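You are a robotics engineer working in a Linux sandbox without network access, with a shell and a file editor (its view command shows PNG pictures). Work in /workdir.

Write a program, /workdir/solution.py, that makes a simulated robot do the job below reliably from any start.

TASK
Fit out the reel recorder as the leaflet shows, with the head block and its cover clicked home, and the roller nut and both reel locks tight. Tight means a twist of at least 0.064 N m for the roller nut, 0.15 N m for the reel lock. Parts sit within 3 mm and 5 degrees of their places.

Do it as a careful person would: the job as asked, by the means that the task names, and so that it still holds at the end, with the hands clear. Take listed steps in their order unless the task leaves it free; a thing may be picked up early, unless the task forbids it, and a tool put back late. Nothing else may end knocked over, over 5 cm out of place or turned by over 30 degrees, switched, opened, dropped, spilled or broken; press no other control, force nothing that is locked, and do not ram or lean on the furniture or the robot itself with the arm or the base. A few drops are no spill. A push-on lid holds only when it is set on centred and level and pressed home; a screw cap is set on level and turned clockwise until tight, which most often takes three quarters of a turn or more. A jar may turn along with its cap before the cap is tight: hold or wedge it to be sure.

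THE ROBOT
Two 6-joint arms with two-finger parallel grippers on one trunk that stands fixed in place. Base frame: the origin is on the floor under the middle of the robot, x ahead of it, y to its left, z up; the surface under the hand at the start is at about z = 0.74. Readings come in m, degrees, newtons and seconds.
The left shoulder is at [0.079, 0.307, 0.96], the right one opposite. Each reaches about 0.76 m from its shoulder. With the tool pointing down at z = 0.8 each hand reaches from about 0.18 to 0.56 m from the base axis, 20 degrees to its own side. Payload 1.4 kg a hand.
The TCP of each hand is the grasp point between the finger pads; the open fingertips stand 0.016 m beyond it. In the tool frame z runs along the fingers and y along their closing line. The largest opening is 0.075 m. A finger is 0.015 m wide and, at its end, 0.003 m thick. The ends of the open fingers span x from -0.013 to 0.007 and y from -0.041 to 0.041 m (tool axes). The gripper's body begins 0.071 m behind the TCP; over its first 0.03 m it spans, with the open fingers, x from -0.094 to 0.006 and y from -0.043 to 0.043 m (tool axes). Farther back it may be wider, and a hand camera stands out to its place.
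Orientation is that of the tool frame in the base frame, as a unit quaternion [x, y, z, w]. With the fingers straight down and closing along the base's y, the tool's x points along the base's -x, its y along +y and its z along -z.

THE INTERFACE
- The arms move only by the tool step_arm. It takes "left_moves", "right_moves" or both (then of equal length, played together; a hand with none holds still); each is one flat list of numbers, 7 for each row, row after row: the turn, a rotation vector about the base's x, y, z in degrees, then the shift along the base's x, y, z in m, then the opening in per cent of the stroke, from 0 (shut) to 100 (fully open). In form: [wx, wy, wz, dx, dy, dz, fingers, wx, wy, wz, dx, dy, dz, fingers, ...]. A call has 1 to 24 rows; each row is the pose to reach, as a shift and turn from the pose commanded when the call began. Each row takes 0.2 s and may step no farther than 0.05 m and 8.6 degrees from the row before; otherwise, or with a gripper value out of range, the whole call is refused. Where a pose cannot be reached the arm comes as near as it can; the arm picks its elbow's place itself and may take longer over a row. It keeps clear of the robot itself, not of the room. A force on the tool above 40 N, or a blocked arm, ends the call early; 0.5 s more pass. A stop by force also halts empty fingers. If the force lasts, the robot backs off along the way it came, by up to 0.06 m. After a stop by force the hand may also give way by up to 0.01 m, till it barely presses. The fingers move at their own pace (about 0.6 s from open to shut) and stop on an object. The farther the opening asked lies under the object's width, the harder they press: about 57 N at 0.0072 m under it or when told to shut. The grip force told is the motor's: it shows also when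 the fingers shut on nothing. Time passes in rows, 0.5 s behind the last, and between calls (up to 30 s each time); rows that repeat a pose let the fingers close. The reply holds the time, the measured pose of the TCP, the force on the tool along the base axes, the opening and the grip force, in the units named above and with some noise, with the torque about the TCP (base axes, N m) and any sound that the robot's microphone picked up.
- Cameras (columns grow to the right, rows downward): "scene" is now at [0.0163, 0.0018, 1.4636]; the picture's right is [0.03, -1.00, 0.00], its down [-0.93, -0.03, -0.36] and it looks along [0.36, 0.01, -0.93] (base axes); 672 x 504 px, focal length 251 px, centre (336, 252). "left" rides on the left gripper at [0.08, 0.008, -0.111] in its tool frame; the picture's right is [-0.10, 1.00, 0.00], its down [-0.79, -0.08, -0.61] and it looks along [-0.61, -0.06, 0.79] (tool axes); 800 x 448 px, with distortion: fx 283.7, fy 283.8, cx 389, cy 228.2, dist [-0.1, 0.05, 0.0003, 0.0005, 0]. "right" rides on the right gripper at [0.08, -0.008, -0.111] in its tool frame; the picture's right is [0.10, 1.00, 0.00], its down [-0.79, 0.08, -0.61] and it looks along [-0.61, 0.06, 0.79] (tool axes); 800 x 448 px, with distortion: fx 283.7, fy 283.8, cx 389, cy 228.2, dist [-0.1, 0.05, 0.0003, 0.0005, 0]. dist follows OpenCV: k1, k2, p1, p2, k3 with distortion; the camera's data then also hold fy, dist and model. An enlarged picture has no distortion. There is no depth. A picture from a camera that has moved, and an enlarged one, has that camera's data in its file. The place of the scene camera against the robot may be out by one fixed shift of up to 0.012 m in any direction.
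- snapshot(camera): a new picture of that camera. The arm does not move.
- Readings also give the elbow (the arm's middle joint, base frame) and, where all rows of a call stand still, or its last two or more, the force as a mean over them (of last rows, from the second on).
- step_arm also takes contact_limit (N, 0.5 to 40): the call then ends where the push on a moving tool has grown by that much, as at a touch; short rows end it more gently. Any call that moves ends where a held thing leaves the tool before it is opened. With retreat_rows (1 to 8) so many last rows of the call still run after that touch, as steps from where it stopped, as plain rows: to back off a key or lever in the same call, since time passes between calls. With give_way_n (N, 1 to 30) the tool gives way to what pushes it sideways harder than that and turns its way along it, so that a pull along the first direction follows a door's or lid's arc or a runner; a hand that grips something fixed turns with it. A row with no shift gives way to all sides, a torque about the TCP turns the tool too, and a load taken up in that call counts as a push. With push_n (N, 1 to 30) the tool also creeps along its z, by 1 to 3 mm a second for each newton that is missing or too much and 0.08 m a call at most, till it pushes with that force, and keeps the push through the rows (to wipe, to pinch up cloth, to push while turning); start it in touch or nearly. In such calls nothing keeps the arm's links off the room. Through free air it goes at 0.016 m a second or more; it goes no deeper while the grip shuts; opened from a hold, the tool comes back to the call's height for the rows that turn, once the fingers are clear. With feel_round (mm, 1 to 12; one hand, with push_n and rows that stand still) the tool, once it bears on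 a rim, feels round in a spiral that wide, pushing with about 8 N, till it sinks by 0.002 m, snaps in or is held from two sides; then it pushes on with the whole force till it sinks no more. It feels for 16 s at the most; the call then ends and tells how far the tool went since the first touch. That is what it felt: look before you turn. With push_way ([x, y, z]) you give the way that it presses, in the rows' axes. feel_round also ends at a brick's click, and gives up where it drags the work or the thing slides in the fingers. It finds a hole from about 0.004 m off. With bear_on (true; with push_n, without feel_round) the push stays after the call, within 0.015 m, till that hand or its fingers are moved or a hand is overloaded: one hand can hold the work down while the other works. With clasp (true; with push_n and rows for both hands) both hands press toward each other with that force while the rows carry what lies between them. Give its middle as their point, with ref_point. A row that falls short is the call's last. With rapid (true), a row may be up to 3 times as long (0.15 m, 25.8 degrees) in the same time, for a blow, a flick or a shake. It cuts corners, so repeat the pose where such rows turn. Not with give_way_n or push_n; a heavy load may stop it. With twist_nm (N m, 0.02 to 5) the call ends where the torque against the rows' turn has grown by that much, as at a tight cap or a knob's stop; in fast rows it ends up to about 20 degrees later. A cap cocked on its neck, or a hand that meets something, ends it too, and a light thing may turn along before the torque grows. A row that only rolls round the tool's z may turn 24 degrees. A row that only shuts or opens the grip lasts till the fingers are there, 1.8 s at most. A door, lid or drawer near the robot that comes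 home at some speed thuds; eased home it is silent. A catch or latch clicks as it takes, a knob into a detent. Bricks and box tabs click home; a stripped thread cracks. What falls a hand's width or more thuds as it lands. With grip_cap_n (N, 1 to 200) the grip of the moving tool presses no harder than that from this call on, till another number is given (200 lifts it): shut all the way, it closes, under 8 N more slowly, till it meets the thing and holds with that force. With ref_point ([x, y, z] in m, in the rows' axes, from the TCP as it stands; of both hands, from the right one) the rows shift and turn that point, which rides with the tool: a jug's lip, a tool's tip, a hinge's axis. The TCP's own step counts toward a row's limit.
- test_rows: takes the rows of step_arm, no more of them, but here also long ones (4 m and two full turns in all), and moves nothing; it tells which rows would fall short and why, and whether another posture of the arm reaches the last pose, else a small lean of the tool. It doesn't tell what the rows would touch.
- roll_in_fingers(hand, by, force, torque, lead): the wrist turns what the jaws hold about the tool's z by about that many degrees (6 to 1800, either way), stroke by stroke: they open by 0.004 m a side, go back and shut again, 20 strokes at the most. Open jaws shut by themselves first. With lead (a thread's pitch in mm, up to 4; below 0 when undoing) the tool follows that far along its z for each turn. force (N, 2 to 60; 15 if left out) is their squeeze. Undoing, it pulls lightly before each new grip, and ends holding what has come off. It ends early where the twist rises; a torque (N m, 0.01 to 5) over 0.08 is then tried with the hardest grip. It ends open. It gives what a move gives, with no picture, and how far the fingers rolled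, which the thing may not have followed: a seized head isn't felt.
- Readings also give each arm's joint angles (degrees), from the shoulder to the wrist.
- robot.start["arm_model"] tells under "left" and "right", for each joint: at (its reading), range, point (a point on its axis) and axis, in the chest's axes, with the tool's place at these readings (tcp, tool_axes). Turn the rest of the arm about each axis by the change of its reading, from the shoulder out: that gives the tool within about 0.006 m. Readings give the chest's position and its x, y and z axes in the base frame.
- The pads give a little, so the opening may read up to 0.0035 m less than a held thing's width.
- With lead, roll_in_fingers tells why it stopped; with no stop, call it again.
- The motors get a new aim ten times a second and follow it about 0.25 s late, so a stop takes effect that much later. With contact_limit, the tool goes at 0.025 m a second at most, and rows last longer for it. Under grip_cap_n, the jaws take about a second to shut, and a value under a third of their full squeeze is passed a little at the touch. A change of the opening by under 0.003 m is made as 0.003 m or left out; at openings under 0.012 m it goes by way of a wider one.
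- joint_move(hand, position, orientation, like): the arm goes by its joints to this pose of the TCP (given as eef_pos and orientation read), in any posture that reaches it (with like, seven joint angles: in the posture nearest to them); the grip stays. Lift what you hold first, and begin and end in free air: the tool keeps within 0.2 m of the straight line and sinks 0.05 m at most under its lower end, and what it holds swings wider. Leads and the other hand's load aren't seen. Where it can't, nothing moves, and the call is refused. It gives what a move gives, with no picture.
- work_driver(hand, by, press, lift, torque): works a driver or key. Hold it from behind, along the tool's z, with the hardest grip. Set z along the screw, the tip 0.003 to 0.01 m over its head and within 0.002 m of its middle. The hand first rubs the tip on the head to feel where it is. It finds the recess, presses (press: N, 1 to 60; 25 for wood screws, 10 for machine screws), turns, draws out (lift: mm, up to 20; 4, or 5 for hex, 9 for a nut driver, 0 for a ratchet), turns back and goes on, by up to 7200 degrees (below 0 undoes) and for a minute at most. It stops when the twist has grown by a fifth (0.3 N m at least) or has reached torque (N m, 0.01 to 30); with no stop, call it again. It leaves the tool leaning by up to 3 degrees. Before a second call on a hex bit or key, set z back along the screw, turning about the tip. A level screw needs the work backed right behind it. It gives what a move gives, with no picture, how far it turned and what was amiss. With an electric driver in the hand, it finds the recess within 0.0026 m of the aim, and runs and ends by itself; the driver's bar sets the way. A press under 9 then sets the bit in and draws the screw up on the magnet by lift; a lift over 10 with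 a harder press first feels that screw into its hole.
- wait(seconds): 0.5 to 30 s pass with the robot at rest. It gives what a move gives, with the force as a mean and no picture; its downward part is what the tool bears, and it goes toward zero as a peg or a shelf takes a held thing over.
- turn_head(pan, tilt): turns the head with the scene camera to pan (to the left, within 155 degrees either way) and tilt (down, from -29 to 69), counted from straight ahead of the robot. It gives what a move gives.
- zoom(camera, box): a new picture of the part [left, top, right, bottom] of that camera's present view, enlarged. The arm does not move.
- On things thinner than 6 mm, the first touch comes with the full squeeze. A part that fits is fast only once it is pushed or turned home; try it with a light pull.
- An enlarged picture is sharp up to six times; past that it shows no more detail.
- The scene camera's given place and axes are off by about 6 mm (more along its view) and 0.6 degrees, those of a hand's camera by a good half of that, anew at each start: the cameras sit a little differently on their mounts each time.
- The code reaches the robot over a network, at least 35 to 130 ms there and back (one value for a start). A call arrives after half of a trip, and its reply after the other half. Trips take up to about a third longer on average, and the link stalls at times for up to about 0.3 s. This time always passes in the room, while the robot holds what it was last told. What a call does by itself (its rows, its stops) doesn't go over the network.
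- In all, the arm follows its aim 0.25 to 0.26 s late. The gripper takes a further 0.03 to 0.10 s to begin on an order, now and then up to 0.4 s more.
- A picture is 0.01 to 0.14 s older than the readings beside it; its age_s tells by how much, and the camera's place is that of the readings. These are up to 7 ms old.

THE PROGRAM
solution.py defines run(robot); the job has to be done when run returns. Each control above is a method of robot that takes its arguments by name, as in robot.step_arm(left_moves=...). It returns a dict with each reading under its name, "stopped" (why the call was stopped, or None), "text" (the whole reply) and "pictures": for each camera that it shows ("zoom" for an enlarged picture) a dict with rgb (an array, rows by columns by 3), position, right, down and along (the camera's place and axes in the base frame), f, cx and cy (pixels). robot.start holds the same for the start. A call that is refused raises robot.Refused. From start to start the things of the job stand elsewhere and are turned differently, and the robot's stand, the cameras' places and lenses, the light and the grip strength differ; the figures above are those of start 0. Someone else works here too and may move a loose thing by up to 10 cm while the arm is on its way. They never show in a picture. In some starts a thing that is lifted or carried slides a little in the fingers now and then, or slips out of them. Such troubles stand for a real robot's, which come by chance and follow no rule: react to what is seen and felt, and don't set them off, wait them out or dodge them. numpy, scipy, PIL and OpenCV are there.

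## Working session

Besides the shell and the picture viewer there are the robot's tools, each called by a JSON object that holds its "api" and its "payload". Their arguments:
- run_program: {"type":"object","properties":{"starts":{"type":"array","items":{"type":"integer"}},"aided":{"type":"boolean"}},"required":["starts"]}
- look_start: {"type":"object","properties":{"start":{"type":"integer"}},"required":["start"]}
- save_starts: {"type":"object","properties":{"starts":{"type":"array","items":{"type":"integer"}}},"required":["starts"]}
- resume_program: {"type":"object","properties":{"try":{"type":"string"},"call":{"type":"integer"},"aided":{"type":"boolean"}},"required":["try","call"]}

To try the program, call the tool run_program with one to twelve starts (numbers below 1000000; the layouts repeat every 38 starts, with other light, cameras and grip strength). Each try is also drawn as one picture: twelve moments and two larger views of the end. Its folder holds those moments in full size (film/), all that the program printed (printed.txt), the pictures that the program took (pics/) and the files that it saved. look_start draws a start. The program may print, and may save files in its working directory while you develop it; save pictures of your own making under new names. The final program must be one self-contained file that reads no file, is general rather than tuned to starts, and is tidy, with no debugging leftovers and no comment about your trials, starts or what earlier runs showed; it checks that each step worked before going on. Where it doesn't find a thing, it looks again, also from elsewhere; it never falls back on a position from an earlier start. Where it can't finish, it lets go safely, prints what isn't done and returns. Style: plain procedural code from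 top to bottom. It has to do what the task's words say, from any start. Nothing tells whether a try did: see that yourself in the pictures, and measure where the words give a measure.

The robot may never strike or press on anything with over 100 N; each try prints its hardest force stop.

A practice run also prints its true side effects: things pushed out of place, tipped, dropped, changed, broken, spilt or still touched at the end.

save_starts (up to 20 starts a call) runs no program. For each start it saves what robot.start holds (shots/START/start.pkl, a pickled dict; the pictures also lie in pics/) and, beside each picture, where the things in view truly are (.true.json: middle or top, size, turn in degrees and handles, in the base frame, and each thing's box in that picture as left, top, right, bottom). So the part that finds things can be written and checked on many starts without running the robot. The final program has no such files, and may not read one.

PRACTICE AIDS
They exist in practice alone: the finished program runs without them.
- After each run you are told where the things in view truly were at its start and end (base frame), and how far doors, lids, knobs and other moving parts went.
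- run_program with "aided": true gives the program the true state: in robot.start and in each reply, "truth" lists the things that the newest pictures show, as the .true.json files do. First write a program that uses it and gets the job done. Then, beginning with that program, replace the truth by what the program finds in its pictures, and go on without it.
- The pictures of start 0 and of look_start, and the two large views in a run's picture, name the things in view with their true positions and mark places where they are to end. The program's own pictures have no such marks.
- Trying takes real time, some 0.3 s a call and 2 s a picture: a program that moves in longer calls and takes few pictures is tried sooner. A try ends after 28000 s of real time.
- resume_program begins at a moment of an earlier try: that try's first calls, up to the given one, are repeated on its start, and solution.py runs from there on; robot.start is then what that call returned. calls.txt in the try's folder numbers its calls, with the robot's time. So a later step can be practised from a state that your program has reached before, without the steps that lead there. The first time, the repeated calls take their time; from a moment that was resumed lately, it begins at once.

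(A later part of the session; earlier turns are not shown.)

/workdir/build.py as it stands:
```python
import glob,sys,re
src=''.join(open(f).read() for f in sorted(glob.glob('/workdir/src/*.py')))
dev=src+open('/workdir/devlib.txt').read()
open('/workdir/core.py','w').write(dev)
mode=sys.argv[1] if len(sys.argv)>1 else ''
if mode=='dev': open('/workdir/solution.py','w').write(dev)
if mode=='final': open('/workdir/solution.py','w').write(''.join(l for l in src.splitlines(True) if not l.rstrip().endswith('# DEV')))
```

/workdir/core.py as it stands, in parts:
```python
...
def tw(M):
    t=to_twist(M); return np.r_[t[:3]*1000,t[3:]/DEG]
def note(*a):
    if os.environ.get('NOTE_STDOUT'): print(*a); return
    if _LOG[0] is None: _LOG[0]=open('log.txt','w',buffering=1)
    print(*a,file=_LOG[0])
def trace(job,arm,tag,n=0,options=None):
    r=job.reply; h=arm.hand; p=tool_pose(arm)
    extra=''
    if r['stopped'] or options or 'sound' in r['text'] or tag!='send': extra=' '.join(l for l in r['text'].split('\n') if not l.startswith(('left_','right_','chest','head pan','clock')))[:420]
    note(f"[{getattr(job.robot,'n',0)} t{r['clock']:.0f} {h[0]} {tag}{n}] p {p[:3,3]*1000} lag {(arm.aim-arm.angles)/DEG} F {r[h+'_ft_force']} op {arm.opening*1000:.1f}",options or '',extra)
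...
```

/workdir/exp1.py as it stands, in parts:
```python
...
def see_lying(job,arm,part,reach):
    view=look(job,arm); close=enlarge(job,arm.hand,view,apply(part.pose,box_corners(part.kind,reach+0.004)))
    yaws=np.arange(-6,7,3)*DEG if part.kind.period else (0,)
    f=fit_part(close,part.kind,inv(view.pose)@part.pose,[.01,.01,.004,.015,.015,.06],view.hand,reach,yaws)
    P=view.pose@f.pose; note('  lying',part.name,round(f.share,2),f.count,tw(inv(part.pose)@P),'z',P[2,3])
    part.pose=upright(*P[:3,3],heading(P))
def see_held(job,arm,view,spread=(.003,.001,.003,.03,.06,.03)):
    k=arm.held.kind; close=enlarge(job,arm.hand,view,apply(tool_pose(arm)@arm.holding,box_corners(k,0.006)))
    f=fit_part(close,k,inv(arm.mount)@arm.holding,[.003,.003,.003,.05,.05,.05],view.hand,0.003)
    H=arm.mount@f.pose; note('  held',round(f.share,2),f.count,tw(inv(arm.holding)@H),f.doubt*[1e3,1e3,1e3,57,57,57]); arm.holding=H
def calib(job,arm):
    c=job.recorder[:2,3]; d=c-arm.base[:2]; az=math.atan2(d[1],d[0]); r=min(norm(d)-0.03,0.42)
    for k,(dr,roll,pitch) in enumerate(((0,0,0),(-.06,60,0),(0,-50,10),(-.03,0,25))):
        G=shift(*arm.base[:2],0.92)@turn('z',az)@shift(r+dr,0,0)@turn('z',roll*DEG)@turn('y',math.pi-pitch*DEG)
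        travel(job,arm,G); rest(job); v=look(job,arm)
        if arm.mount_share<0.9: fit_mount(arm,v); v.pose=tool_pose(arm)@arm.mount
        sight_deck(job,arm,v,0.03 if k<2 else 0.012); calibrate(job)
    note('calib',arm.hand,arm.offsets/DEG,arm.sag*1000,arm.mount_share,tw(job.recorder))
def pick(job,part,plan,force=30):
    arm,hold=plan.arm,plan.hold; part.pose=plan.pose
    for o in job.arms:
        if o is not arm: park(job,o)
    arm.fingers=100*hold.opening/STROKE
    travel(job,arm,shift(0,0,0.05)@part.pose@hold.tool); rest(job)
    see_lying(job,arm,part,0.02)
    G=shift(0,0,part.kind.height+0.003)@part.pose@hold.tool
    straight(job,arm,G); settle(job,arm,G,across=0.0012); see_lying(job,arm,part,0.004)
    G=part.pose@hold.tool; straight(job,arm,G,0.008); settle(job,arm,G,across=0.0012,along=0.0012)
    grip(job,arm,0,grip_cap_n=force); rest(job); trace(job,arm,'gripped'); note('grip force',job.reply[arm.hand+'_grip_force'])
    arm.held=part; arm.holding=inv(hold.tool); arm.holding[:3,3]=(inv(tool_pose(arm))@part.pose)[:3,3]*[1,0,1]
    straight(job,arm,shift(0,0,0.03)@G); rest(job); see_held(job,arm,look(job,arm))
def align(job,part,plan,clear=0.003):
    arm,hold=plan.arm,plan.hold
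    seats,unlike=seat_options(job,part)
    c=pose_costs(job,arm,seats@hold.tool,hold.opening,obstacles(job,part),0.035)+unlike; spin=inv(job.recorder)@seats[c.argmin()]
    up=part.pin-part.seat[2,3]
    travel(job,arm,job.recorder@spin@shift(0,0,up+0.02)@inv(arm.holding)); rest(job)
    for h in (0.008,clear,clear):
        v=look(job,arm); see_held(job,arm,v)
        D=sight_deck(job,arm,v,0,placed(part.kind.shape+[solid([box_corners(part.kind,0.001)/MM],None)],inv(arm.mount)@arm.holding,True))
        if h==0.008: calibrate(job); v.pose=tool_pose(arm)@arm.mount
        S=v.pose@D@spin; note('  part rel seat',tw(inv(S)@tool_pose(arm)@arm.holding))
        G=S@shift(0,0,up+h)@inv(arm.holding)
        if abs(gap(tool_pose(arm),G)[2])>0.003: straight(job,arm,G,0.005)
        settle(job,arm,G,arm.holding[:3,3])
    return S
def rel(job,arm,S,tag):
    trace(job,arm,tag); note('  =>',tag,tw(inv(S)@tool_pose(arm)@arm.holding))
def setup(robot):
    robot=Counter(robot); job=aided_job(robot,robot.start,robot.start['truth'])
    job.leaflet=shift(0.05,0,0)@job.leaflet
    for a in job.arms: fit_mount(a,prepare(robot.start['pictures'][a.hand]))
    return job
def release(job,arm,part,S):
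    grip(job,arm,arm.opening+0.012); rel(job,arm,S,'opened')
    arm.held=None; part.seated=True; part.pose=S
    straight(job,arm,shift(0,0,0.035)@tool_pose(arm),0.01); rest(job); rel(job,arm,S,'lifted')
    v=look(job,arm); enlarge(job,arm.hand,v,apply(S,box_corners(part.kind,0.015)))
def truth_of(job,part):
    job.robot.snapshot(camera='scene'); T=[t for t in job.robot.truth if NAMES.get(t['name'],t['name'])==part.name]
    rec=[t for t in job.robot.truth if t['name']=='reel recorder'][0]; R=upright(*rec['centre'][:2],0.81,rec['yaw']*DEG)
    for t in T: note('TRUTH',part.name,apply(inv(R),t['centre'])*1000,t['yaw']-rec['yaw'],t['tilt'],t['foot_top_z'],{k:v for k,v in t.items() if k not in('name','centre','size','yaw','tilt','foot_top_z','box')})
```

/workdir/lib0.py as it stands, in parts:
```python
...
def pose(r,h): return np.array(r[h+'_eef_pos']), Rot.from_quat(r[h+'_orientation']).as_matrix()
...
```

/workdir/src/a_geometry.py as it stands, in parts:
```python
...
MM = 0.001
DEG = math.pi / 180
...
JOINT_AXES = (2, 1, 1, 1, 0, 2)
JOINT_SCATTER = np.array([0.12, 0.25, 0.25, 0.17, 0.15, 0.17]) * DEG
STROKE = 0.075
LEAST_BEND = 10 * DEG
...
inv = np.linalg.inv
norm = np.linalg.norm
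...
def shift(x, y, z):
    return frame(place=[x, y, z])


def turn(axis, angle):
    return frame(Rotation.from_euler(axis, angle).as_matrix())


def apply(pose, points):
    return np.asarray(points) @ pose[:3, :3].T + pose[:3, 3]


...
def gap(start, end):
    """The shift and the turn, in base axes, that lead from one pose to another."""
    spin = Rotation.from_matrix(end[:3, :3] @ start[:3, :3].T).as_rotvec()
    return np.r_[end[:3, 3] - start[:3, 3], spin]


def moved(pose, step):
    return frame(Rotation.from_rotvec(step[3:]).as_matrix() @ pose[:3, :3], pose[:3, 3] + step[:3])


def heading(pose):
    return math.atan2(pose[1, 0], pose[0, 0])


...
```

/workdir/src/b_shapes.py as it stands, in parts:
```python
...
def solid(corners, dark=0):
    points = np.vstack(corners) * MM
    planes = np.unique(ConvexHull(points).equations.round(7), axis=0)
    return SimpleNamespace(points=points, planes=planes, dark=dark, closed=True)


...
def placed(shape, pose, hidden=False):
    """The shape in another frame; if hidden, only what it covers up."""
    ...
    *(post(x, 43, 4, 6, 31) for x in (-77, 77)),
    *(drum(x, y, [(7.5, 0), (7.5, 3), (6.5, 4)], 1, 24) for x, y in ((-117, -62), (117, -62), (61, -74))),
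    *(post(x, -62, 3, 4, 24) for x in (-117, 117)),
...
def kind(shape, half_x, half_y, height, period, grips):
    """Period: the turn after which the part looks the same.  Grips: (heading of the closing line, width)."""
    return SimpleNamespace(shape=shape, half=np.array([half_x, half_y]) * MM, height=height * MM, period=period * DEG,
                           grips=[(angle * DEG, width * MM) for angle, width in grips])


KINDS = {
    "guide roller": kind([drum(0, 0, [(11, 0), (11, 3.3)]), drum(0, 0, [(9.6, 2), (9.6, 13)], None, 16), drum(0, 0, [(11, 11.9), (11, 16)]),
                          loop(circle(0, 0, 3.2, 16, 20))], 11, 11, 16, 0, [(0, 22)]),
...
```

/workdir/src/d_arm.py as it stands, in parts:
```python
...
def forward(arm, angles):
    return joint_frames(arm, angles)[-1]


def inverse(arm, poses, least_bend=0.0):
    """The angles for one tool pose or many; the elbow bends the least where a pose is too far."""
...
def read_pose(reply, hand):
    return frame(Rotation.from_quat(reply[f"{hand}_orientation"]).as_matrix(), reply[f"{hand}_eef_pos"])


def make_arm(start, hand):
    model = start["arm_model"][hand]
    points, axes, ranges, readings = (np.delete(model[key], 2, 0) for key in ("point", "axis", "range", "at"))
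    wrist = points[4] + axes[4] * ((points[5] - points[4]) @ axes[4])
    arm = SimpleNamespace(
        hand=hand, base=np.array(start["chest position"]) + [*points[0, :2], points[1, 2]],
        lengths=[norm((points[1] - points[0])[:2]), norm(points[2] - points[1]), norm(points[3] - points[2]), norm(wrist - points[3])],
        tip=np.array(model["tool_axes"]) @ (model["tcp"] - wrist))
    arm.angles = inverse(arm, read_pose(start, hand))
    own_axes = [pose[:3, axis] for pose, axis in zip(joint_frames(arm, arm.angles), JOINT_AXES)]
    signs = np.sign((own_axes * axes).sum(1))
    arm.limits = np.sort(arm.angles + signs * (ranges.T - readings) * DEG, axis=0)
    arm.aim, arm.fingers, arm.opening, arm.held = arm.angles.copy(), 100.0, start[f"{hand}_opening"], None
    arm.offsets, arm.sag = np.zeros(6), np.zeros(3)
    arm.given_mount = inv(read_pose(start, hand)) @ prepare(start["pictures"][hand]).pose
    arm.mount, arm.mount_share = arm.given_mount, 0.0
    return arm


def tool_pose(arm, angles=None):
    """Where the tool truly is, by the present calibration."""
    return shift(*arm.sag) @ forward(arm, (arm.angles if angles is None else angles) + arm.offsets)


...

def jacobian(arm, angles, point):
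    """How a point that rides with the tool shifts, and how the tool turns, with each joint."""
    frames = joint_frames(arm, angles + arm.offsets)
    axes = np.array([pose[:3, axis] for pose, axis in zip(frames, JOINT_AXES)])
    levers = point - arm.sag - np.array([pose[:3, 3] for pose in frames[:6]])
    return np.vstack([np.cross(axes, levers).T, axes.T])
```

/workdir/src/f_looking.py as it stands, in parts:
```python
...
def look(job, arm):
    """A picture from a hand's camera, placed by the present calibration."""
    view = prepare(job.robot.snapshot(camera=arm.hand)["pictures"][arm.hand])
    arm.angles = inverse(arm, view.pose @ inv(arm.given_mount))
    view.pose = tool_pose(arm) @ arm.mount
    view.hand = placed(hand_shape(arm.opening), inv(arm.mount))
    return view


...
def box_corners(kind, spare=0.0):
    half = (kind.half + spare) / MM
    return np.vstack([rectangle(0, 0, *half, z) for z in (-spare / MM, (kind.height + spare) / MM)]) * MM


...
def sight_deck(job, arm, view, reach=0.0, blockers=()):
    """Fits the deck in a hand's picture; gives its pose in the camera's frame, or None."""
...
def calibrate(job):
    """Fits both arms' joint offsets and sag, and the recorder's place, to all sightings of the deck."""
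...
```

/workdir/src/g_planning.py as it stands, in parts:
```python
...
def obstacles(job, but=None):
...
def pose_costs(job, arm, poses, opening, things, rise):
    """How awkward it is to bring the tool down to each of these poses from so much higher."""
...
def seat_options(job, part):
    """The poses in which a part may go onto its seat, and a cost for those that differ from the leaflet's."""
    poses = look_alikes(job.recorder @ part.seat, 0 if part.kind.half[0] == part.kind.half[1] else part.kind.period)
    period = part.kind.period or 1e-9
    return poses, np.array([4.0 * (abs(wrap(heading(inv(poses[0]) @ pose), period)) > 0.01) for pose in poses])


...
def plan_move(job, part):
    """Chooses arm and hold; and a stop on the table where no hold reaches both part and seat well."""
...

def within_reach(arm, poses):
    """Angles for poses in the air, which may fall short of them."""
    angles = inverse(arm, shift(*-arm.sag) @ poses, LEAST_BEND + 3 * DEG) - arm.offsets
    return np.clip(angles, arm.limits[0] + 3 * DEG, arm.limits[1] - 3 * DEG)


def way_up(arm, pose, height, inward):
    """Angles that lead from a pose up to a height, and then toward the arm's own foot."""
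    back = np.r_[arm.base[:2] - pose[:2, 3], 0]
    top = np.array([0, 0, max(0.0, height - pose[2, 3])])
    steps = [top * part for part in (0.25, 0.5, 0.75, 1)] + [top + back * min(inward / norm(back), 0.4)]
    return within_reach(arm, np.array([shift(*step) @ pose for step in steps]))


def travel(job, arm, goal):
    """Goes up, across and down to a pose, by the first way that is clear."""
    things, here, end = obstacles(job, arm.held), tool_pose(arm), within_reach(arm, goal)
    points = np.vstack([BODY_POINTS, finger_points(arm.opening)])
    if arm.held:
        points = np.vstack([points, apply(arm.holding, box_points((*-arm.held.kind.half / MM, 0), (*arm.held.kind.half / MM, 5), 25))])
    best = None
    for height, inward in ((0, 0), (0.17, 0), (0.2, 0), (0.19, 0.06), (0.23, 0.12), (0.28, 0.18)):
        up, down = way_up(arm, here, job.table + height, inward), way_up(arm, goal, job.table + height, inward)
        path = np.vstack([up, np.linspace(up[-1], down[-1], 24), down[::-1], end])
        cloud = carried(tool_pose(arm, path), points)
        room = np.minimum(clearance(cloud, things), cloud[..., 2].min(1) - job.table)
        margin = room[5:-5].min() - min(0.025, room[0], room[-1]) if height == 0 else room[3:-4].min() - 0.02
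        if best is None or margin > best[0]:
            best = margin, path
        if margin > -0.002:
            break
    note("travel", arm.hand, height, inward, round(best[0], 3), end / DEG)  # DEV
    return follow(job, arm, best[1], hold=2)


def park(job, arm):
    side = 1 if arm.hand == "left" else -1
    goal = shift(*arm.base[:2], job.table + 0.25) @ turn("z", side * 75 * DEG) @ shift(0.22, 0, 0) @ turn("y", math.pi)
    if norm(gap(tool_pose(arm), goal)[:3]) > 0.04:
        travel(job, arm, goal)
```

```bash
cd /workdir
python3 - <<'E'
s=open('src/d_arm.py').read()
s=s.replace('''    signs = np.sign((own_axes * axes).sum(1))
    arm.limits = np.sort(arm.angles + signs * (ranges.T - readings) * DEG, axis=0)
''','''    arm.scale = np.sign((own_axes * axes).sum(1)) * DEG
    arm.zero = arm.angles - arm.scale * readings
    arm.limits = np.sort(arm.zero + arm.scale * ranges.T, axis=0)
    arm.stuck = np.zeros(6)
''')
s+='''

def update_angles(arm, angles, pose, doubt):
    """Takes on angles, known so well, after matching them to a pose as the motors read it."""
    sharpness = 1 / np.array([0.05 * MM] * 3 + [0.08 * DEG] * 3)
    slopes = jacobian(arm, angles, tool_pose(arm, angles)[:3, 3]) * sharpness[:, None]
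    miss = gap(forward(arm, angles), pose) * sharpness
    arm.angles = angles + np.linalg.solve(slopes.T @ slopes + np.eye(6) / doubt ** 2, slopes.T @ miss)
'''
open('src/d_arm.py','w').write(s)
s=open('src/f_looking.py').read()
s=s.replace('    arm.angles = inverse(arm, view.pose @ inv(arm.given_mount))\n','    update_angles(arm, arm.angles, view.pose @ inv(arm.given_mount), 0.12 * DEG)\n')
open('src/f_looking.py','w').write(s)
s=open('src/a_geometry.py').read()
s=s.replace('[0.12, 0.25, 0.25, 0.17, 0.15, 0.17]) * DEG','[0.13, 0.2, 0.25, 0.17, 0.13, 0.13]) * DEG\nJOINT_STIFFNESS = np.array([80, 80, 80, 20, 10, 10])')
open('src/a_geometry.py','w').write(s)
s=open('src/b_shapes.py').read()
s=s.replace('[(7.5, 0), (7.5, 3), (6.5, 4)]','[(7.9, 0), (7.9, 3), (6.9, 4)]').replace('[(11, 0), (11, 3.3)]','[(11.25, 0), (11.25, 3.3)]').replace('[(11, 11.9), (11, 16)]','[(11.25, 11.9), (11.25, 16)]')
open('src/b_shapes.py','w').write(s)
E
cat > src/e_motion.py <<'E'


# ---------------------------------------------------------------- moving
# Each joint trails its aim by its friction, so every aim is set that much ahead.

def lead_for(angles, sense):
    friction = np.array([0.3, 0.85 + 0.75 * abs(math.sin(angles[1])), 0.75, 0.6, 0.6, 0.55])
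    return (sense * friction - [0, 0.15, 0.15, 0, 0, 0]) * DEG


def take_readings(job, reply):
    job.reply = reply
    for arm in job.arms:
        angles = arm.zero + arm.scale * np.delete(reply[f"{arm.hand}_joint angles"], 2)
        update_angles(arm, angles, read_pose(reply, arm.hand), 0.06 * DEG)
        arm.opening = reply[f"{arm.hand}_opening"]
    return reply


def rest(job, seconds=0.5):
    return take_readings(job, job.robot.wait(seconds=seconds))


def row_lengths(arm, path, stride, sweep):
    poses = forward(arm, path)
    steps = np.array([gap(before, after) for before, after in zip(poses, poses[1:])])
    return np.maximum(norm(steps[:, :3], axis=1) / stride, norm(steps[:, 3:], axis=1) / sweep)


def send(job, arm, aims, **options):
    """Plays joint aims as rows, and tells whether they ran to their end."""
    aims = np.vstack([arm.aim, aims])
    pieces = np.maximum(1, np.ceil(row_lengths(arm, aims, 0.045, 8 * DEG))).astype(int)
    aims = np.vstack([np.linspace(aims[k], aims[k + 1], count + 1)[1:] for k, count in enumerate(pieces)])
    for batch in np.array_split(aims, math.ceil(len(aims) / 22)):
        origin = forward(arm, arm.aim)
        steps = [gap(origin, pose) for pose in forward(arm, batch)]
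        rows = [float(value) for step in steps for value in (*step[3:] / DEG, *step[:3], arm.fingers)]
        reply = take_readings(job, job.robot.step_arm(**{f"{arm.hand}_moves": rows}, **options))
        arm.aim = batch[-1]
        trace(job, arm, "send", len(batch), options)  # DEV
        if reply["stopped"]:
            arm.aim = arm.angles.copy()
            return False
    return True


def follow(job, arm, path, stride=0.035, hold=1, **options):
    """Leads the arm through a list of joint angles and eases it in at the end."""
    path = np.vstack([arm.angles, path])
    path = np.vstack([path[:1]] + [np.linspace(before, after, 5)[1:] for before, after in zip(path, path[1:])])
    marks = np.r_[0, np.cumsum(row_lengths(arm, path, stride, min(7 * DEG, stride * 4)) + 1e-9)]
    count = math.ceil(marks[-1])
    stops = marks[-1] / count * np.r_[0.4, np.arange(1, count), count - 0.3, count]
    goals = np.array([np.interp(stops, marks, column) for column in path.T]).T
    anchor, sense, aims = path[0], np.zeros(6), []
    for goal in goals:
        moving = np.abs(goal - anchor) > 0.02 * DEG
        sense, anchor = np.where(moving, np.sign(goal - anchor), sense), np.where(moving, goal, anchor)
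        aims.append(goal + lead_for(goal, sense) + arm.stuck * (arm.stuck * sense > 0))
    done = send(job, arm, aims + aims[-1:] * hold, **options)
    stayed = np.abs(arm.angles - path[0]) < 0.06 * DEG
    arm.stuck = stayed * sense * np.minimum(np.maximum(arm.stuck * sense, 0) + 0.15 * DEG, 0.6 * DEG)
    return done


def straight(job, arm, goal, stride=0.02, **options):
    """Moves the tool along a straight line."""
    here = tool_pose(arm)
    step = gap(here, goal)
    count = math.ceil(norm(step[:3]) / 0.01 + norm(step[3:]) / 0.1) + 1
    poses = np.array([moved(here, step * part) for part in np.linspace(0, 1, count + 1)[1:]])
    return follow(job, arm, within_reach(arm, poses, LEAST_BEND / 2), stride, **options)


def nudge(job, arm, miss, weights, point):
    """Takes out a miss (shift of a point, turn) with the joints that can do it most exactly."""
    slopes, miss = weights @ jacobian(arm, arm.angles, point), weights @ miss
    best = None
    for joints in itertools.product((False, True), repeat=6):
        used = slopes * joints
        change = np.linalg.solve(used.T @ used + np.eye(6) / (8 * DEG) ** 2, used.T @ miss)
        cost = ((used @ change - miss) ** 2).sum() + ((used * JOINT_SCATTER) ** 2).sum()
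        if any(joints) and (best is None or cost < best[0]):
            best = cost, change
    follow(job, arm, [arm.angles + best[1]], 0.01, hold=2)


def settle(job, arm, goal, riding, allowed, slant=(0, 0), tries=8):
    """Brings a frame that rides with the tool to a goal.

    Allowed are the misses across, in height, in tilt and in heading; with a slant, a miss
    across counts from the line that rises at that slant from the goal.
    """
    weights = np.diag(1 / np.array(allowed)[[0, 0, 1, 2, 2, 3]])
    weights[:2, 2] = -np.array(slant) / allowed[0]
    for attempt in range(tries + 1):
        here = tool_pose(arm) @ riding
        miss = gap(here, goal)
        sizes = weights @ miss
        note("  settle", attempt, sizes * np.array(allowed)[[0, 0, 1, 2, 2, 3]] * [1e3, 1e3, 1e3, 57, 57, 57])  # DEV
        if max(norm(sizes[:2]), abs(sizes[2]), norm(sizes[3:5]), abs(sizes[5])) < 1 + attempt / 16:
            return attempt
        if attempt < tries:
            nudge(job, arm, miss, weights, here[:3, 3])
    return tries + 1


def press(job, arm, force, point, rows=4):
    """Bears down with about this force at a point of the tool; the joints' springs give the force."""
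    torques = -force * jacobian(arm, arm.angles, apply(tool_pose(arm), point))[2]
    sense = np.clip(torques / 0.3, -1, 1)
    aim = arm.angles + torques / JOINT_STIFFNESS + lead_for(arm.angles, sense)
    return send(job, arm, list(np.linspace(arm.aim, aim, rows + 1)[1:]) + [aim] * 2)


def grip(job, arm, opening, **options):
    """Sets the fingers and waits for them."""
    arm.fingers = float(np.clip(100 * opening / STROKE, 0, 100))
    send(job, arm, [arm.aim] * 3, **options)
E
python3 - <<'E'
s=open('/workdir/src/g_planning.py').read()
i=s.index('def within_reach'); j=s.index('def way_up')
s=s[:i]+s[j:]
s=s.replace('within_reach(arm, np.array([shift(*step) @ pose for step in steps]))','within_reach(arm, np.array([shift(*step) @ pose for step in steps]), 2 * LEAST_BEND)').replace('within_reach(arm, goal)','within_reach(arm, goal, LEAST_BEND)')
open('/workdir/src/g_planning.py','w').write(s)
s=open('/workdir/src/d_arm.py').read()
s=s.replace('def jacobian','''def within_reach(arm, poses, least_bend):
    """Angles for poses that may be too far, and are then fallen short of."""
    angles = inverse(arm, shift(*-arm.sag) @ poses, least_bend + max(0.0, arm.offsets[2])) - arm.offsets
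    return np.clip(angles, arm.limits[0] + 2 * DEG, arm.limits[1] - 2 * DEG)


def jacobian''')
open('/workdir/src/d_arm.py','w').write(s)
s=open('/workdir/exp1.py').read()
i=s.index('def pick'); j=s.index('def rel(')
s=s[:i]+'''def pick(job,part,plan,force=30):
    arm,hold=plan.arm,plan.hold; part.pose=plan.pose
    for o in job.arms:
        if o is not arm: park(job,o)
    arm.fingers=100*hold.opening/STROKE; ride=inv(hold.tool); yaw=(2 if part.kind.period else 6)*DEG
    travel(job,arm,shift(0,0,0.05)@part.pose@hold.tool); rest(job)
    see_lying(job,arm,part,0.02)
    G=shift(0,0,part.kind.height+0.003)@part.pose
    straight(job,arm,G@hold.tool); settle(job,arm,G,ride,(.002,.003,1.5*DEG,yaw)); see_lying(job,arm,part,0.004)
    straight(job,arm,part.pose@hold.tool,0.008); settle(job,arm,part.pose,ride,(.0015,.0015,1.5*DEG,yaw))
    grip(job,arm,0,grip_cap_n=force); rest(job); trace(job,arm,'gripped'); note('grip force',job.reply[arm.hand+'_grip_force'])
    arm.held=part; arm.holding=inv(hold.tool); arm.holding[:3,3]=(inv(tool_pose(arm))@part.pose)[:3,3]*[1,0,1]
    straight(job,arm,shift(0,0,0.03)@part.pose@hold.tool); rest(job); see_held(job,arm,look(job,arm))
def see_both(job,arm,part,spin,cal=False):
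    v=look(job,arm); see_held(job,arm,v)
    D=sight_deck(job,arm,v,0,placed([solid([box_corners(part.kind,0.001)/MM],None)],inv(arm.mount)@arm.holding,True))
    if cal: calibrate(job); v.pose=tool_pose(arm)@arm.mount
    else: job.sightings.pop()
    S=v.pose@D@spin; note('  part rel seat',tw(inv(S)@tool_pose(arm)@arm.holding)); return S
def height(arm,S): return (inv(S)@tool_pose(arm)@arm.holding)[2,3]
def insert(job,part,plan):
    arm,hold=plan.arm,plan.hold
    seats,unlike=seat_options(job,part)
    c=pose_costs(job,arm,seats@hold.tool,hold.opening,obstacles(job,part),0.035)+unlike; spin=inv(job.recorder)@seats[c.argmin()]
    up=part.pin-part.seat[2,3]; yaw=(0.5 if part.name.startswith('head') else 6)*DEG
    travel(job,arm,job.recorder@spin@shift(0,0,up+0.025)@inv(arm.holding)); rest(job)
    S=see_both(job,arm,part,spin,True); fix=np.zeros(3)
    for attempt in range(4):
        straight(job,arm,S@shift(0,0,up+0.006)@inv(arm.holding),0.008)
        for k in range(4):
            E=shift(*fix)@S@shift(0,0,up); way=jacobian(arm,arm.angles,E[:3,3])[:3,1]; slant=way[:2]/way[2]
            n=settle(job,arm,shift(*slant*0.005,0.005)@E,arm.holding,(0.0004,0.002,1.2*DEG,yaw),slant)
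            if k and n==0: break
            S=see_both(job,arm,part,spin)
        q=arm.angles.copy(); q[1]+=(height(arm,S)-up+0.005)/-way[2]; follow(job,arm,[q],0.003,hold=2); rel(job,arm,S,'dipped')
        if height(arm,S)>up-0.002: press(job,arm,4,arm.holding[:3,3]); rel(job,arm,S,'pressed')
        if height(arm,S)<up-0.002: break
        S=see_both(job,arm,part,spin); err=height(arm,S)-up; note('CONTACT',part.name,'too high by',err*1000,'call',job.robot.n)
        ray=(tool_pose(arm)@arm.holding)[:3,3]-(tool_pose(arm)@arm.mount)[:3,3]; fix=ray/ray[2]*err
    else: return S,spin,False
    G=S@turn('z',heading(inv(S)@tool_pose(arm)@arm.holding)*(yaw>0.02))@inv(arm.holding)
    straight(job,arm,shift(0,0,-0.001)@G,0.004); rel(job,arm,S,'down')
    return S,spin,True
'''+s[j:]
open('/workdir/exp1.py','w').write(s)
E
python3 build.py; cat > solution.py <<'E'
import sys; sys.path.insert(0,'/workdir')
from exp1 import *
def run(robot):
    job=setup(robot); L,R=job.arms
    park(job,L); calib(job,R); park(job,R); calib(job,L)
    for i,part in enumerate(job.parts):
        plan=plan_move(job,part); arm=plan.arm; note('=====',part.name,arm.hand,plan.hold.pitch/DEG,plan.cost,plan.stop is not None)
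        if plan.stop is not None or plan.cost>70: continue
        pick(job,part,plan); S,spin,ok=insert(job,part,plan)
        for F in (5,10,20,30) if part.name.startswith('head') else (3,10) if i==0 else (3,):
            press(job,arm,F,arm.holding[:3,3]); rel(job,arm,S,f'press {F}')
            if 'snap' in job.reply['text']: break
        press(job,arm,1,arm.holding[:3,3])
        S=see_both(job,arm,part,spin); note('SEATED',part.name,ok,'call',job.robot.n,tw(inv(S)@tool_pose(arm)@arm.holding))
        if part.torque and plan.hold.pitch==0:
            for k in range(3):
                r=take_readings(job,job.robot.roll_in_fingers(hand=arm.hand,by=1800,lead=part.lead,torque=part.torque*1.3,force=20)); rel(job,arm,S,'rolled'); note(r['text'][-700:])
                truth_of(job,part)
                if 'twist' in r['text']: break
            arm.aim=arm.angles.copy()
        release(job,arm,part,S); truth_of(job,part)
E
```

```text
(no output)
```

{"api": "run_program", "payload": {"starts": [13,10], "aided": true}}

```text
start 13: the program crashed; ended at 569 s after 399 calls; force stops 0; side effects: none; picture: runs/010_start13/film.png
truly, at the start (base frame, m): reel recorder middle [0.351, 0.026, 0.79], turned -2.0 degrees; guide roller middle [0.648, 0.423, 0.748], turned -3.0 degrees; guide roller middle [0.205, -0.444, 0.748], turned -160.0 degrees; rubber pinch roller middle [0.571, 0.371, 0.746], turned 152.0 degrees; red tape reel middle [0.374, -0.219, 0.746], turned -88.0 degrees; empty blue reel middle [0.329, 0.277, 0.746], turned 44.0 degrees; head block middle [0.49, 0.403, 0.749], turned -90.0 degrees; head cover middle [0.339, -0.384, 0.756], turned -71.0 degrees; roller nut middle [0.459, -0.385, 0.747], turned 124.0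 degrees; reel lock middle [0.554, 0.286, 0.749], turned 54.0 degrees; reel lock middle [0.498, -0.317, 0.749], turned 68.0 degrees
truly, at the end (base frame, m): reel recorder middle [0.351, 0.026, 0.79], turned -2.0 degrees; guide roller middle [0.498, -0.076, 0.818], turned 94.0 degrees; guide roller middle [0.192, -0.442, 0.748], turned -160.0 degrees; rubber pinch roller middle [0.571, 0.371, 0.746], turned 152.0 degrees; red tape reel middle [0.374, -0.219, 0.746], turned -88.0 degrees; empty blue reel middle [0.329, 0.277, 0.746], turned 44.0 degrees; head cover middle [0.316, -0.044, 0.831], turned -3.0 degrees; roller nut middle [0.459, -0.385, 0.747], turned 124.0 degrees; reel lock middle [0.554, 0.286, 0.749], turned 54.0 degrees; reel lock middle [0.498, -0.317, 0.749], turned 68.0 degrees; recorder leaflet middle [0.695, 0.072, 0.873], turned -91.0 degrees
Traceback (most recent call last):
  File "solution.py", line 9, in run
    pick(job,part,plan); S,spin,ok=insert(job,part,plan)
                                   ~~~~~~^^^^^^^^^^^^^^^
  File "/workdir/exp1.py", line 51, in insert
    S=see_both(job,arm,part,spin,True); fix=np.zeros(3)
  File "/workdir/exp1.py", line 43, in see_both
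    S=v.pose@D@spin; note('  part rel seat',tw(inv(S)@tool_pose(arm)@arm.holding)); return S
      ~~~~~~^~
ValueError: matmul: Input operand 1 does not have enough dimensions (has 0, gufunc core with signature (n?,k),(k,m?)->(n?,m?) requires 1)

start 10: the program crashed; ended at 1005 s after 742 calls; force stops 0; side effects: rec takeup is still touched; picture: runs/010_start10/film.png
truly, at the start (base frame, m): reel recorder middle [0.389, 0.096, 0.79], turned 176.0 degrees; guide roller middle [0.374, 0.531, 0.748], turned -148.0 degrees; guide roller middle [0.403, -0.398, 0.748], turned -100.0 degrees; rubber pinch roller middle [0.315, 0.609, 0.746], turned -177.0 degrees; red tape reel middle [0.373, -0.183, 0.746], turned -90.0 degrees; empty blue reel middle [0.324, 0.356, 0.746], turned 144.0 degrees; head block middle [0.591, 0.472, 0.749], turned -70.0 degrees; head cover middle [0.237, -0.286, 0.756], turned -92.0 degrees; roller nut middle [0.295, -0.072, 0.747], turned -143.0 degrees; reel lock middle [0.381, 0.586, 0.749], turned 150.0 degrees; reel lock middle [0.537, -0.283, 0.749], turned -54.0 degrees; recorder leaflet middle [0.698, 0.009, 0.873], turned -89.0 degrees
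truly, at the end (base frame, m): reel recorder middle [0.389, 0.096, 0.79], turned 176.0 degrees; guide roller middle [0.278, 0.166, 0.822], turned -24.0 degrees; rubber pinch roller middle [0.335, 0.173, 0.82], turned 68.0 degrees; red tape reel middle [0.463, 0.049, 0.822], turned -4.0 degrees; empty blue reel middle [0.311, 0.059, 0.846], turned -19.0 degrees; head cover middle [0.422, 0.16, 0.826], turned -4.0 degrees; roller nut middle [0.335, 0.174, 0.839], turned -174.0 degrees; reel lock middle [0.537, -0.283, 0.749], turned -54.0 degrees; recorder leaflet middle [0.698, 0.009, 0.873], turned -89.0 degrees
Traceback (most recent call last):
  File "solution.py", line 9, in run
    pick(job,part,plan); S,spin,ok=insert(job,part,plan)
                                   ~~~~~~^^^^^^^^^^^^^^^
  File "/workdir/exp1.py", line 58, in insert
    S=see_both(job,arm,part,spin)
  File "/workdir/exp1.py", line 43, in see_both
    S=v.pose@D@spin; note('  part rel seat',tw(inv(S)@tool_pose(arm)@arm.holding)); return S
      ~~~~~~^~
ValueError: matmul: Input operand 1 does not have enough dimensions (has 0, gufunc core with signature (n?,k),(k,m?)->(n?,m?) requires 1)
```

```bash
cd /workdir && ls && wc -l src/*.py exp1.py devlib.txt && ls runs | tail -20
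```

```text
__pycache__
build.py
core.py
dev.py
devlib.txt
exp1.py
kin0.py
lib0.py
mc.py
mont.py
pfit.py
pics
runs
shots
solution.py
src
start0
tmp
vis0.py
   79 src/a_geometry.py
  126 src/b_shapes.py
  179 src/c_vision.py
   99 src/d_arm.py
  120 src/e_motion.py
   91 src/f_looking.py
  189 src/g_planning.py
   83 exp1.py
   48 devlib.txt
 1014 total
001_start0
003_start0
004_start0
005_start0
006_start0
006_start3
006_start9
007_start0
007_start3
007_start9
008_start14
008_start16
009_start14
009_start16
010_start10
010_start13
```

```bash
cd /workdir && cat src/a_geometry.py src/b_shapes.py
```

```text
import itertools
import math
from types import SimpleNamespace

import cv2
import numpy as np
from scipy.ndimage import map_coordinates
from scipy.optimize import least_squares
from scipy.spatial import ConvexHull
from scipy.spatial.transform import Rotation

MM = 0.001
DEG = math.pi / 180
HANDS = ("left", "right")
JOINT_AXES = (2, 1, 1, 1, 0, 2)
JOINT_SCATTER = np.array([0.13, 0.2, 0.25, 0.17, 0.13, 0.13]) * DEG
JOINT_STIFFNESS = np.array([80, 80, 80, 20, 10, 10])
STROKE = 0.075
LEAST_BEND = 10 * DEG
RELAY_COST = 7.0
inv = np.linalg.inv
norm = np.linalg.norm


# ---------------------------------------------------------------- poses (4 x 4)

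def frame(rotation=None, place=None):
    pose = np.eye(4)
    if rotation is not None:
        pose[:3, :3] = rotation
    if place is not None:
        pose[:3, 3] = place
    return pose


def shift(x, y, z):
    return frame(place=[x, y, z])


def turn(axis, angle):
    return frame(Rotation.from_euler(axis, angle).as_matrix())


def apply(pose, points):
    return np.asarray(points) @ pose[:3, :3].T + pose[:3, 3]


def from_twist(twist):
    return frame(Rotation.from_rotvec(twist[3:]).as_matrix(), twist[:3])


def to_twist(pose):
    return np.r_[pose[:3, 3], Rotation.from_matrix(pose[:3, :3]).as_rotvec()]


def gap(start, end):
    """The shift and the turn, in base axes, that lead from one pose to another."""
    spin = Rotation.from_matrix(end[:3, :3] @ start[:3, :3].T).as_rotvec()
    return np.r_[end[:3, 3] - start[:3, 3], spin]


def moved(pose, step):
    return frame(Rotation.from_rotvec(step[3:]).as_matrix() @ pose[:3, :3], pose[:3, 3] + step[:3])


def heading(pose):
    return math.atan2(pose[1, 0], pose[0, 0])


def lean(pose):
    return math.acos(min(1.0, pose[2, 2]))


def wrap(angle, period=2 * math.pi):
    return (angle + period / 2) % period - period / 2


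def upright(x, y, z, yaw=0.0):
    return shift(x, y, z) @ turn("z", yaw)


# ---------------------------------------------------------------- shapes (given in mm)
# A shape is a list of convex solids and flat loops.  "dark" is +1 where an outline is darker
# inside than outside, -1 where it is lighter, 0 where any change of colour will do, and None
# for a solid that only hides other things.

def circle(x, y, radius, z, count=36, first=0.0, last=360.0):
    angles = np.linspace(first, last, count, endpoint=last - first < 360) * DEG
    return np.c_[x + radius * np.cos(angles), y + radius * np.sin(angles), np.full(count, z)]


def rectangle(x, y, half_x, half_y, z):
    return np.array([[x + a * half_x, y + b * half_y, z] for a, b in ((-1, -1), (1, -1), (1, 1), (-1, 1))], float)


def solid(corners, dark=0):
    points = np.vstack(corners) * MM
    planes = np.unique(ConvexHull(points).equations.round(7), axis=0)
    return SimpleNamespace(points=points, planes=planes, dark=dark, closed=True)


def loop(points, dark=0, closed=True):
    """An edge on a face that looks up; its inside lies to the left of its run."""
    return SimpleNamespace(points=np.array(points, float) * MM, planes=None, dark=dark, closed=closed)


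def drum(x, y, profile, dark=0, count=36):
    return solid([circle(x, y, radius, z, count) for radius, z in profile], dark)


def slab(x, y, half_x, half_y, bottom, top, dark=0, bevel=0.0):
    corners = [rectangle(x, y, half_x, half_y, bottom), rectangle(x, y, half_x, half_y, top - bevel)]
    return solid(corners + [rectangle(x, y, half_x - bevel, half_y - bevel, top)], dark)


def placed(shape, pose, hidden=False):
    """The shape in another frame; if hidden, only what it covers up."""
    result = []
    for piece in shape:
        if piece.planes is None and hidden:
            continue
        planes = None if piece.planes is None else piece.planes @ inv(pose)
        result.append(SimpleNamespace(points=apply(pose, piece.points), planes=planes,
                                      dark=None if hidden else piece.dark, closed=piece.closed))
    return result


def post(x, y, radius, bottom, top):
    return drum(x, y, [(radius + 0.3, bottom), (radius + 0.3, top)], None, 10)


LEAFLET_SIZE, LEAFLET_HEIGHT = (0.420, 0.297), 0.265
DECK_HEIGHT = 0.070
POSTS = ((-77, 43, 6, 31), (77, 43, 6, 31), (-77, 43, 26, 6), (77, 43, 26, 6), (-117, -62, 5, 24), (117, -62, 5, 24),
         (61, -74, 5, 27), (61, -54, 4, 17), (-48, -66, 5, 18), (-8, -66, 5, 18))
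DECK = [
    loop([(141, -104, 0), (141, 104, 0)], -1, False), loop([(-141, 104, 0), (-141, -104, 0)], -1, False),
    loop([(135, 110, 0), (-135, 110, 0)], -1, False), loop([(-135, -110, 0), (135, -110, 0)], -1, False),
    slab(-28, -66, 36, 17, 0, 6, 1, 1), post(-48, -66, 3, 6, 18), post(-8, -66, 2, 6, 18),
    post(61, -74, 3, 4, 27), post(61, -54, 3.5, 0, 17),
    *(drum(x, 43, [(25.9, 0), (25.9, 5), (24.9, 6)], 1) for x in (-77, 77)),
    *(post(x, 43, 4, 6, 31) for x in (-77, 77)),
    *(drum(x, y, [(7.9, 0), (7.9, 3), (6.9, 4)], 1, 24) for x, y in ((-117, -62), (117, -62), (61, -74))),
    *(post(x, -62, 3, 4, 24) for x in (-117, 117)),
]


def reel_shape():
    shape = [loop(circle(0, 0, 63.5, 12, 72)), loop(circle(0, 0, 4.2, 12, 20)), drum(0, 0, [(22.5, 0), (22.5, 12)], None, 20)]
    for middle in (0, 180):
        window = np.vstack([circle(0, 0, 57.5, 12, 20, middle - 53, middle + 53), circle(0, 0, 22.5, 12, 12, middle - 48, middle + 48)[::-1]])
        blade = np.vstack([circle(0, 0, 63, 12, 6, middle + 53, middle + 127), circle(0, 0, 22, 12, 2, middle + 48, middle + 132)])
        shape += [loop(window), solid([blade, blade - [0, 0, 12]], None)]
    return shape


def kind(shape, half_x, half_y, height, period, grips):
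    """Period: the turn after which the part looks the same.  Grips: (heading of the closing line, width)."""
    return SimpleNamespace(shape=shape, half=np.array([half_x, half_y]) * MM, height=height * MM, period=period * DEG,
                           grips=[(angle * DEG, width * MM) for angle, width in grips])


KINDS = {
    "guide roller": kind([drum(0, 0, [(11.25, 0), (11.25, 3.3)]), drum(0, 0, [(9.6, 2), (9.6, 13)], None, 16), drum(0, 0, [(11.25, 11.9), (11.25, 16)]),
                          loop(circle(0, 0, 3.2, 16, 20))], 11, 11, 16, 0, [(0, 22)]),
    "pinch roller": kind([drum(0, 0, [(14, 0), (14, 12)], 1), loop(circle(0, 0, 6.6, 12, 24), -1), loop(circle(0, 0, 3.25, 12, 20))],
                         14, 14, 12, 0, [(0, 28)]),
    "roller nut": kind([drum(0, 0, [(10.2, 0), (10.2, 13.5)]), loop(circle(0, 0, 10, 14)), loop(circle(0, 0, 3.2, 14, 20))],
                       10, 10, 14, 0, [(0, 20)]),
    "reel lock": kind([drum(0, 0, [(14.3, 0), (14.3, 17.5)]), loop(circle(0, 0, 14, 18), -1), loop(circle(0, 0, 4.15, 18, 20), 1)],
                      14.4, 14.4, 18, 0, [(0, 28.5)]),
    "head block": kind([slab(0, 1.6, 30, 10.4, 0, 18.5), loop(rectangle(0, 1.6, 30, 10.4, 18.5)),
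                        loop(circle(-20, 0, 3.33, 18.5, 20), 1), loop(circle(20, 0, 2.35, 18.5, 16), 1),
                        slab(0, -11, 23, 3, 3, 16, None)], 30, 14, 18.5, 360, [(90, 26), (0, 60)]),
    "head cover": kind([slab(0, 0, 39.5, 20.5, 0, 32, 1), loop(rectangle(0, 0, 34, 6.25, 32), -1)], 39.5, 20.5, 32, 180, [(90, 41)]),
    "red reel": kind(reel_shape(), 63.5, 63.5, 12, 180, [(0, 47)]),
    "blue reel": kind(reel_shape(), 63.5, 63.5, 12, 180, [(0, 45)]),
}

# A finger's cross-sections from its tip: z, front x, back x, thickness.
FINGER = ((16, 6, -4.6, 1.9), (14.5, 7, -7.5, 2.4), (-9.8, 7, -25, 6.6), (-30, 7, -38.4, 14.6), (-70, 7, -90, 30))


def finger_piece(side, opening, levels, spare, dark):
    corners = [(x, side * (opening / MM / 2 + y), z + spare) for z, front, back, thick in levels
               for x in (front + spare, back - spare) for y in (-spare, thick + spare)]
    return solid([corners], dark)


def finger_shape(opening):
    return [finger_piece(side, opening, *piece) for side in (-1, 1) for piece in ((FINGER[:3], 0, 1), (FINGER[2:], 1, None))]


def hand_shape(opening):
    """What fingers and gripper body hide, in the tool frame."""
    fingers = [finger_piece(side, opening, levels, 0.8, None) for side in (-1, 1) for levels in (FINGER[:3], FINGER[2:])]
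    return fingers + [slab(-44, 0, 56, 52, -130, -66, None)]


# The leaflet's steps: kind, seat on the deck (mm), top of the pin that it goes over (mm), thread pitch (mm), twist (N m).
STEPS = (("guide roller", (-117, -62, 4), 24, 0, 0), ("guide roller", (117, -62, 4), 24, 0, 0),
         ("head block", (-28, -66, 6), 18, 0, 0), ("head cover", (-28, -66, 0), 24.5, 0, 0),
         ("pinch roller", (61, -74, 4), 27, 0, 0), ("roller nut", (61, -74, 16), 27, 1.0, 0.064),
         ("red reel", (-77, 43, 6), 31, 0, 0), ("blue reel", (77, 43, 6), 31, 0, 0),
         ("reel lock", (-77, 43, 18), 31, 1.25, 0.15), ("reel lock", (77, 43, 18), 31, 1.25, 0.15))
```

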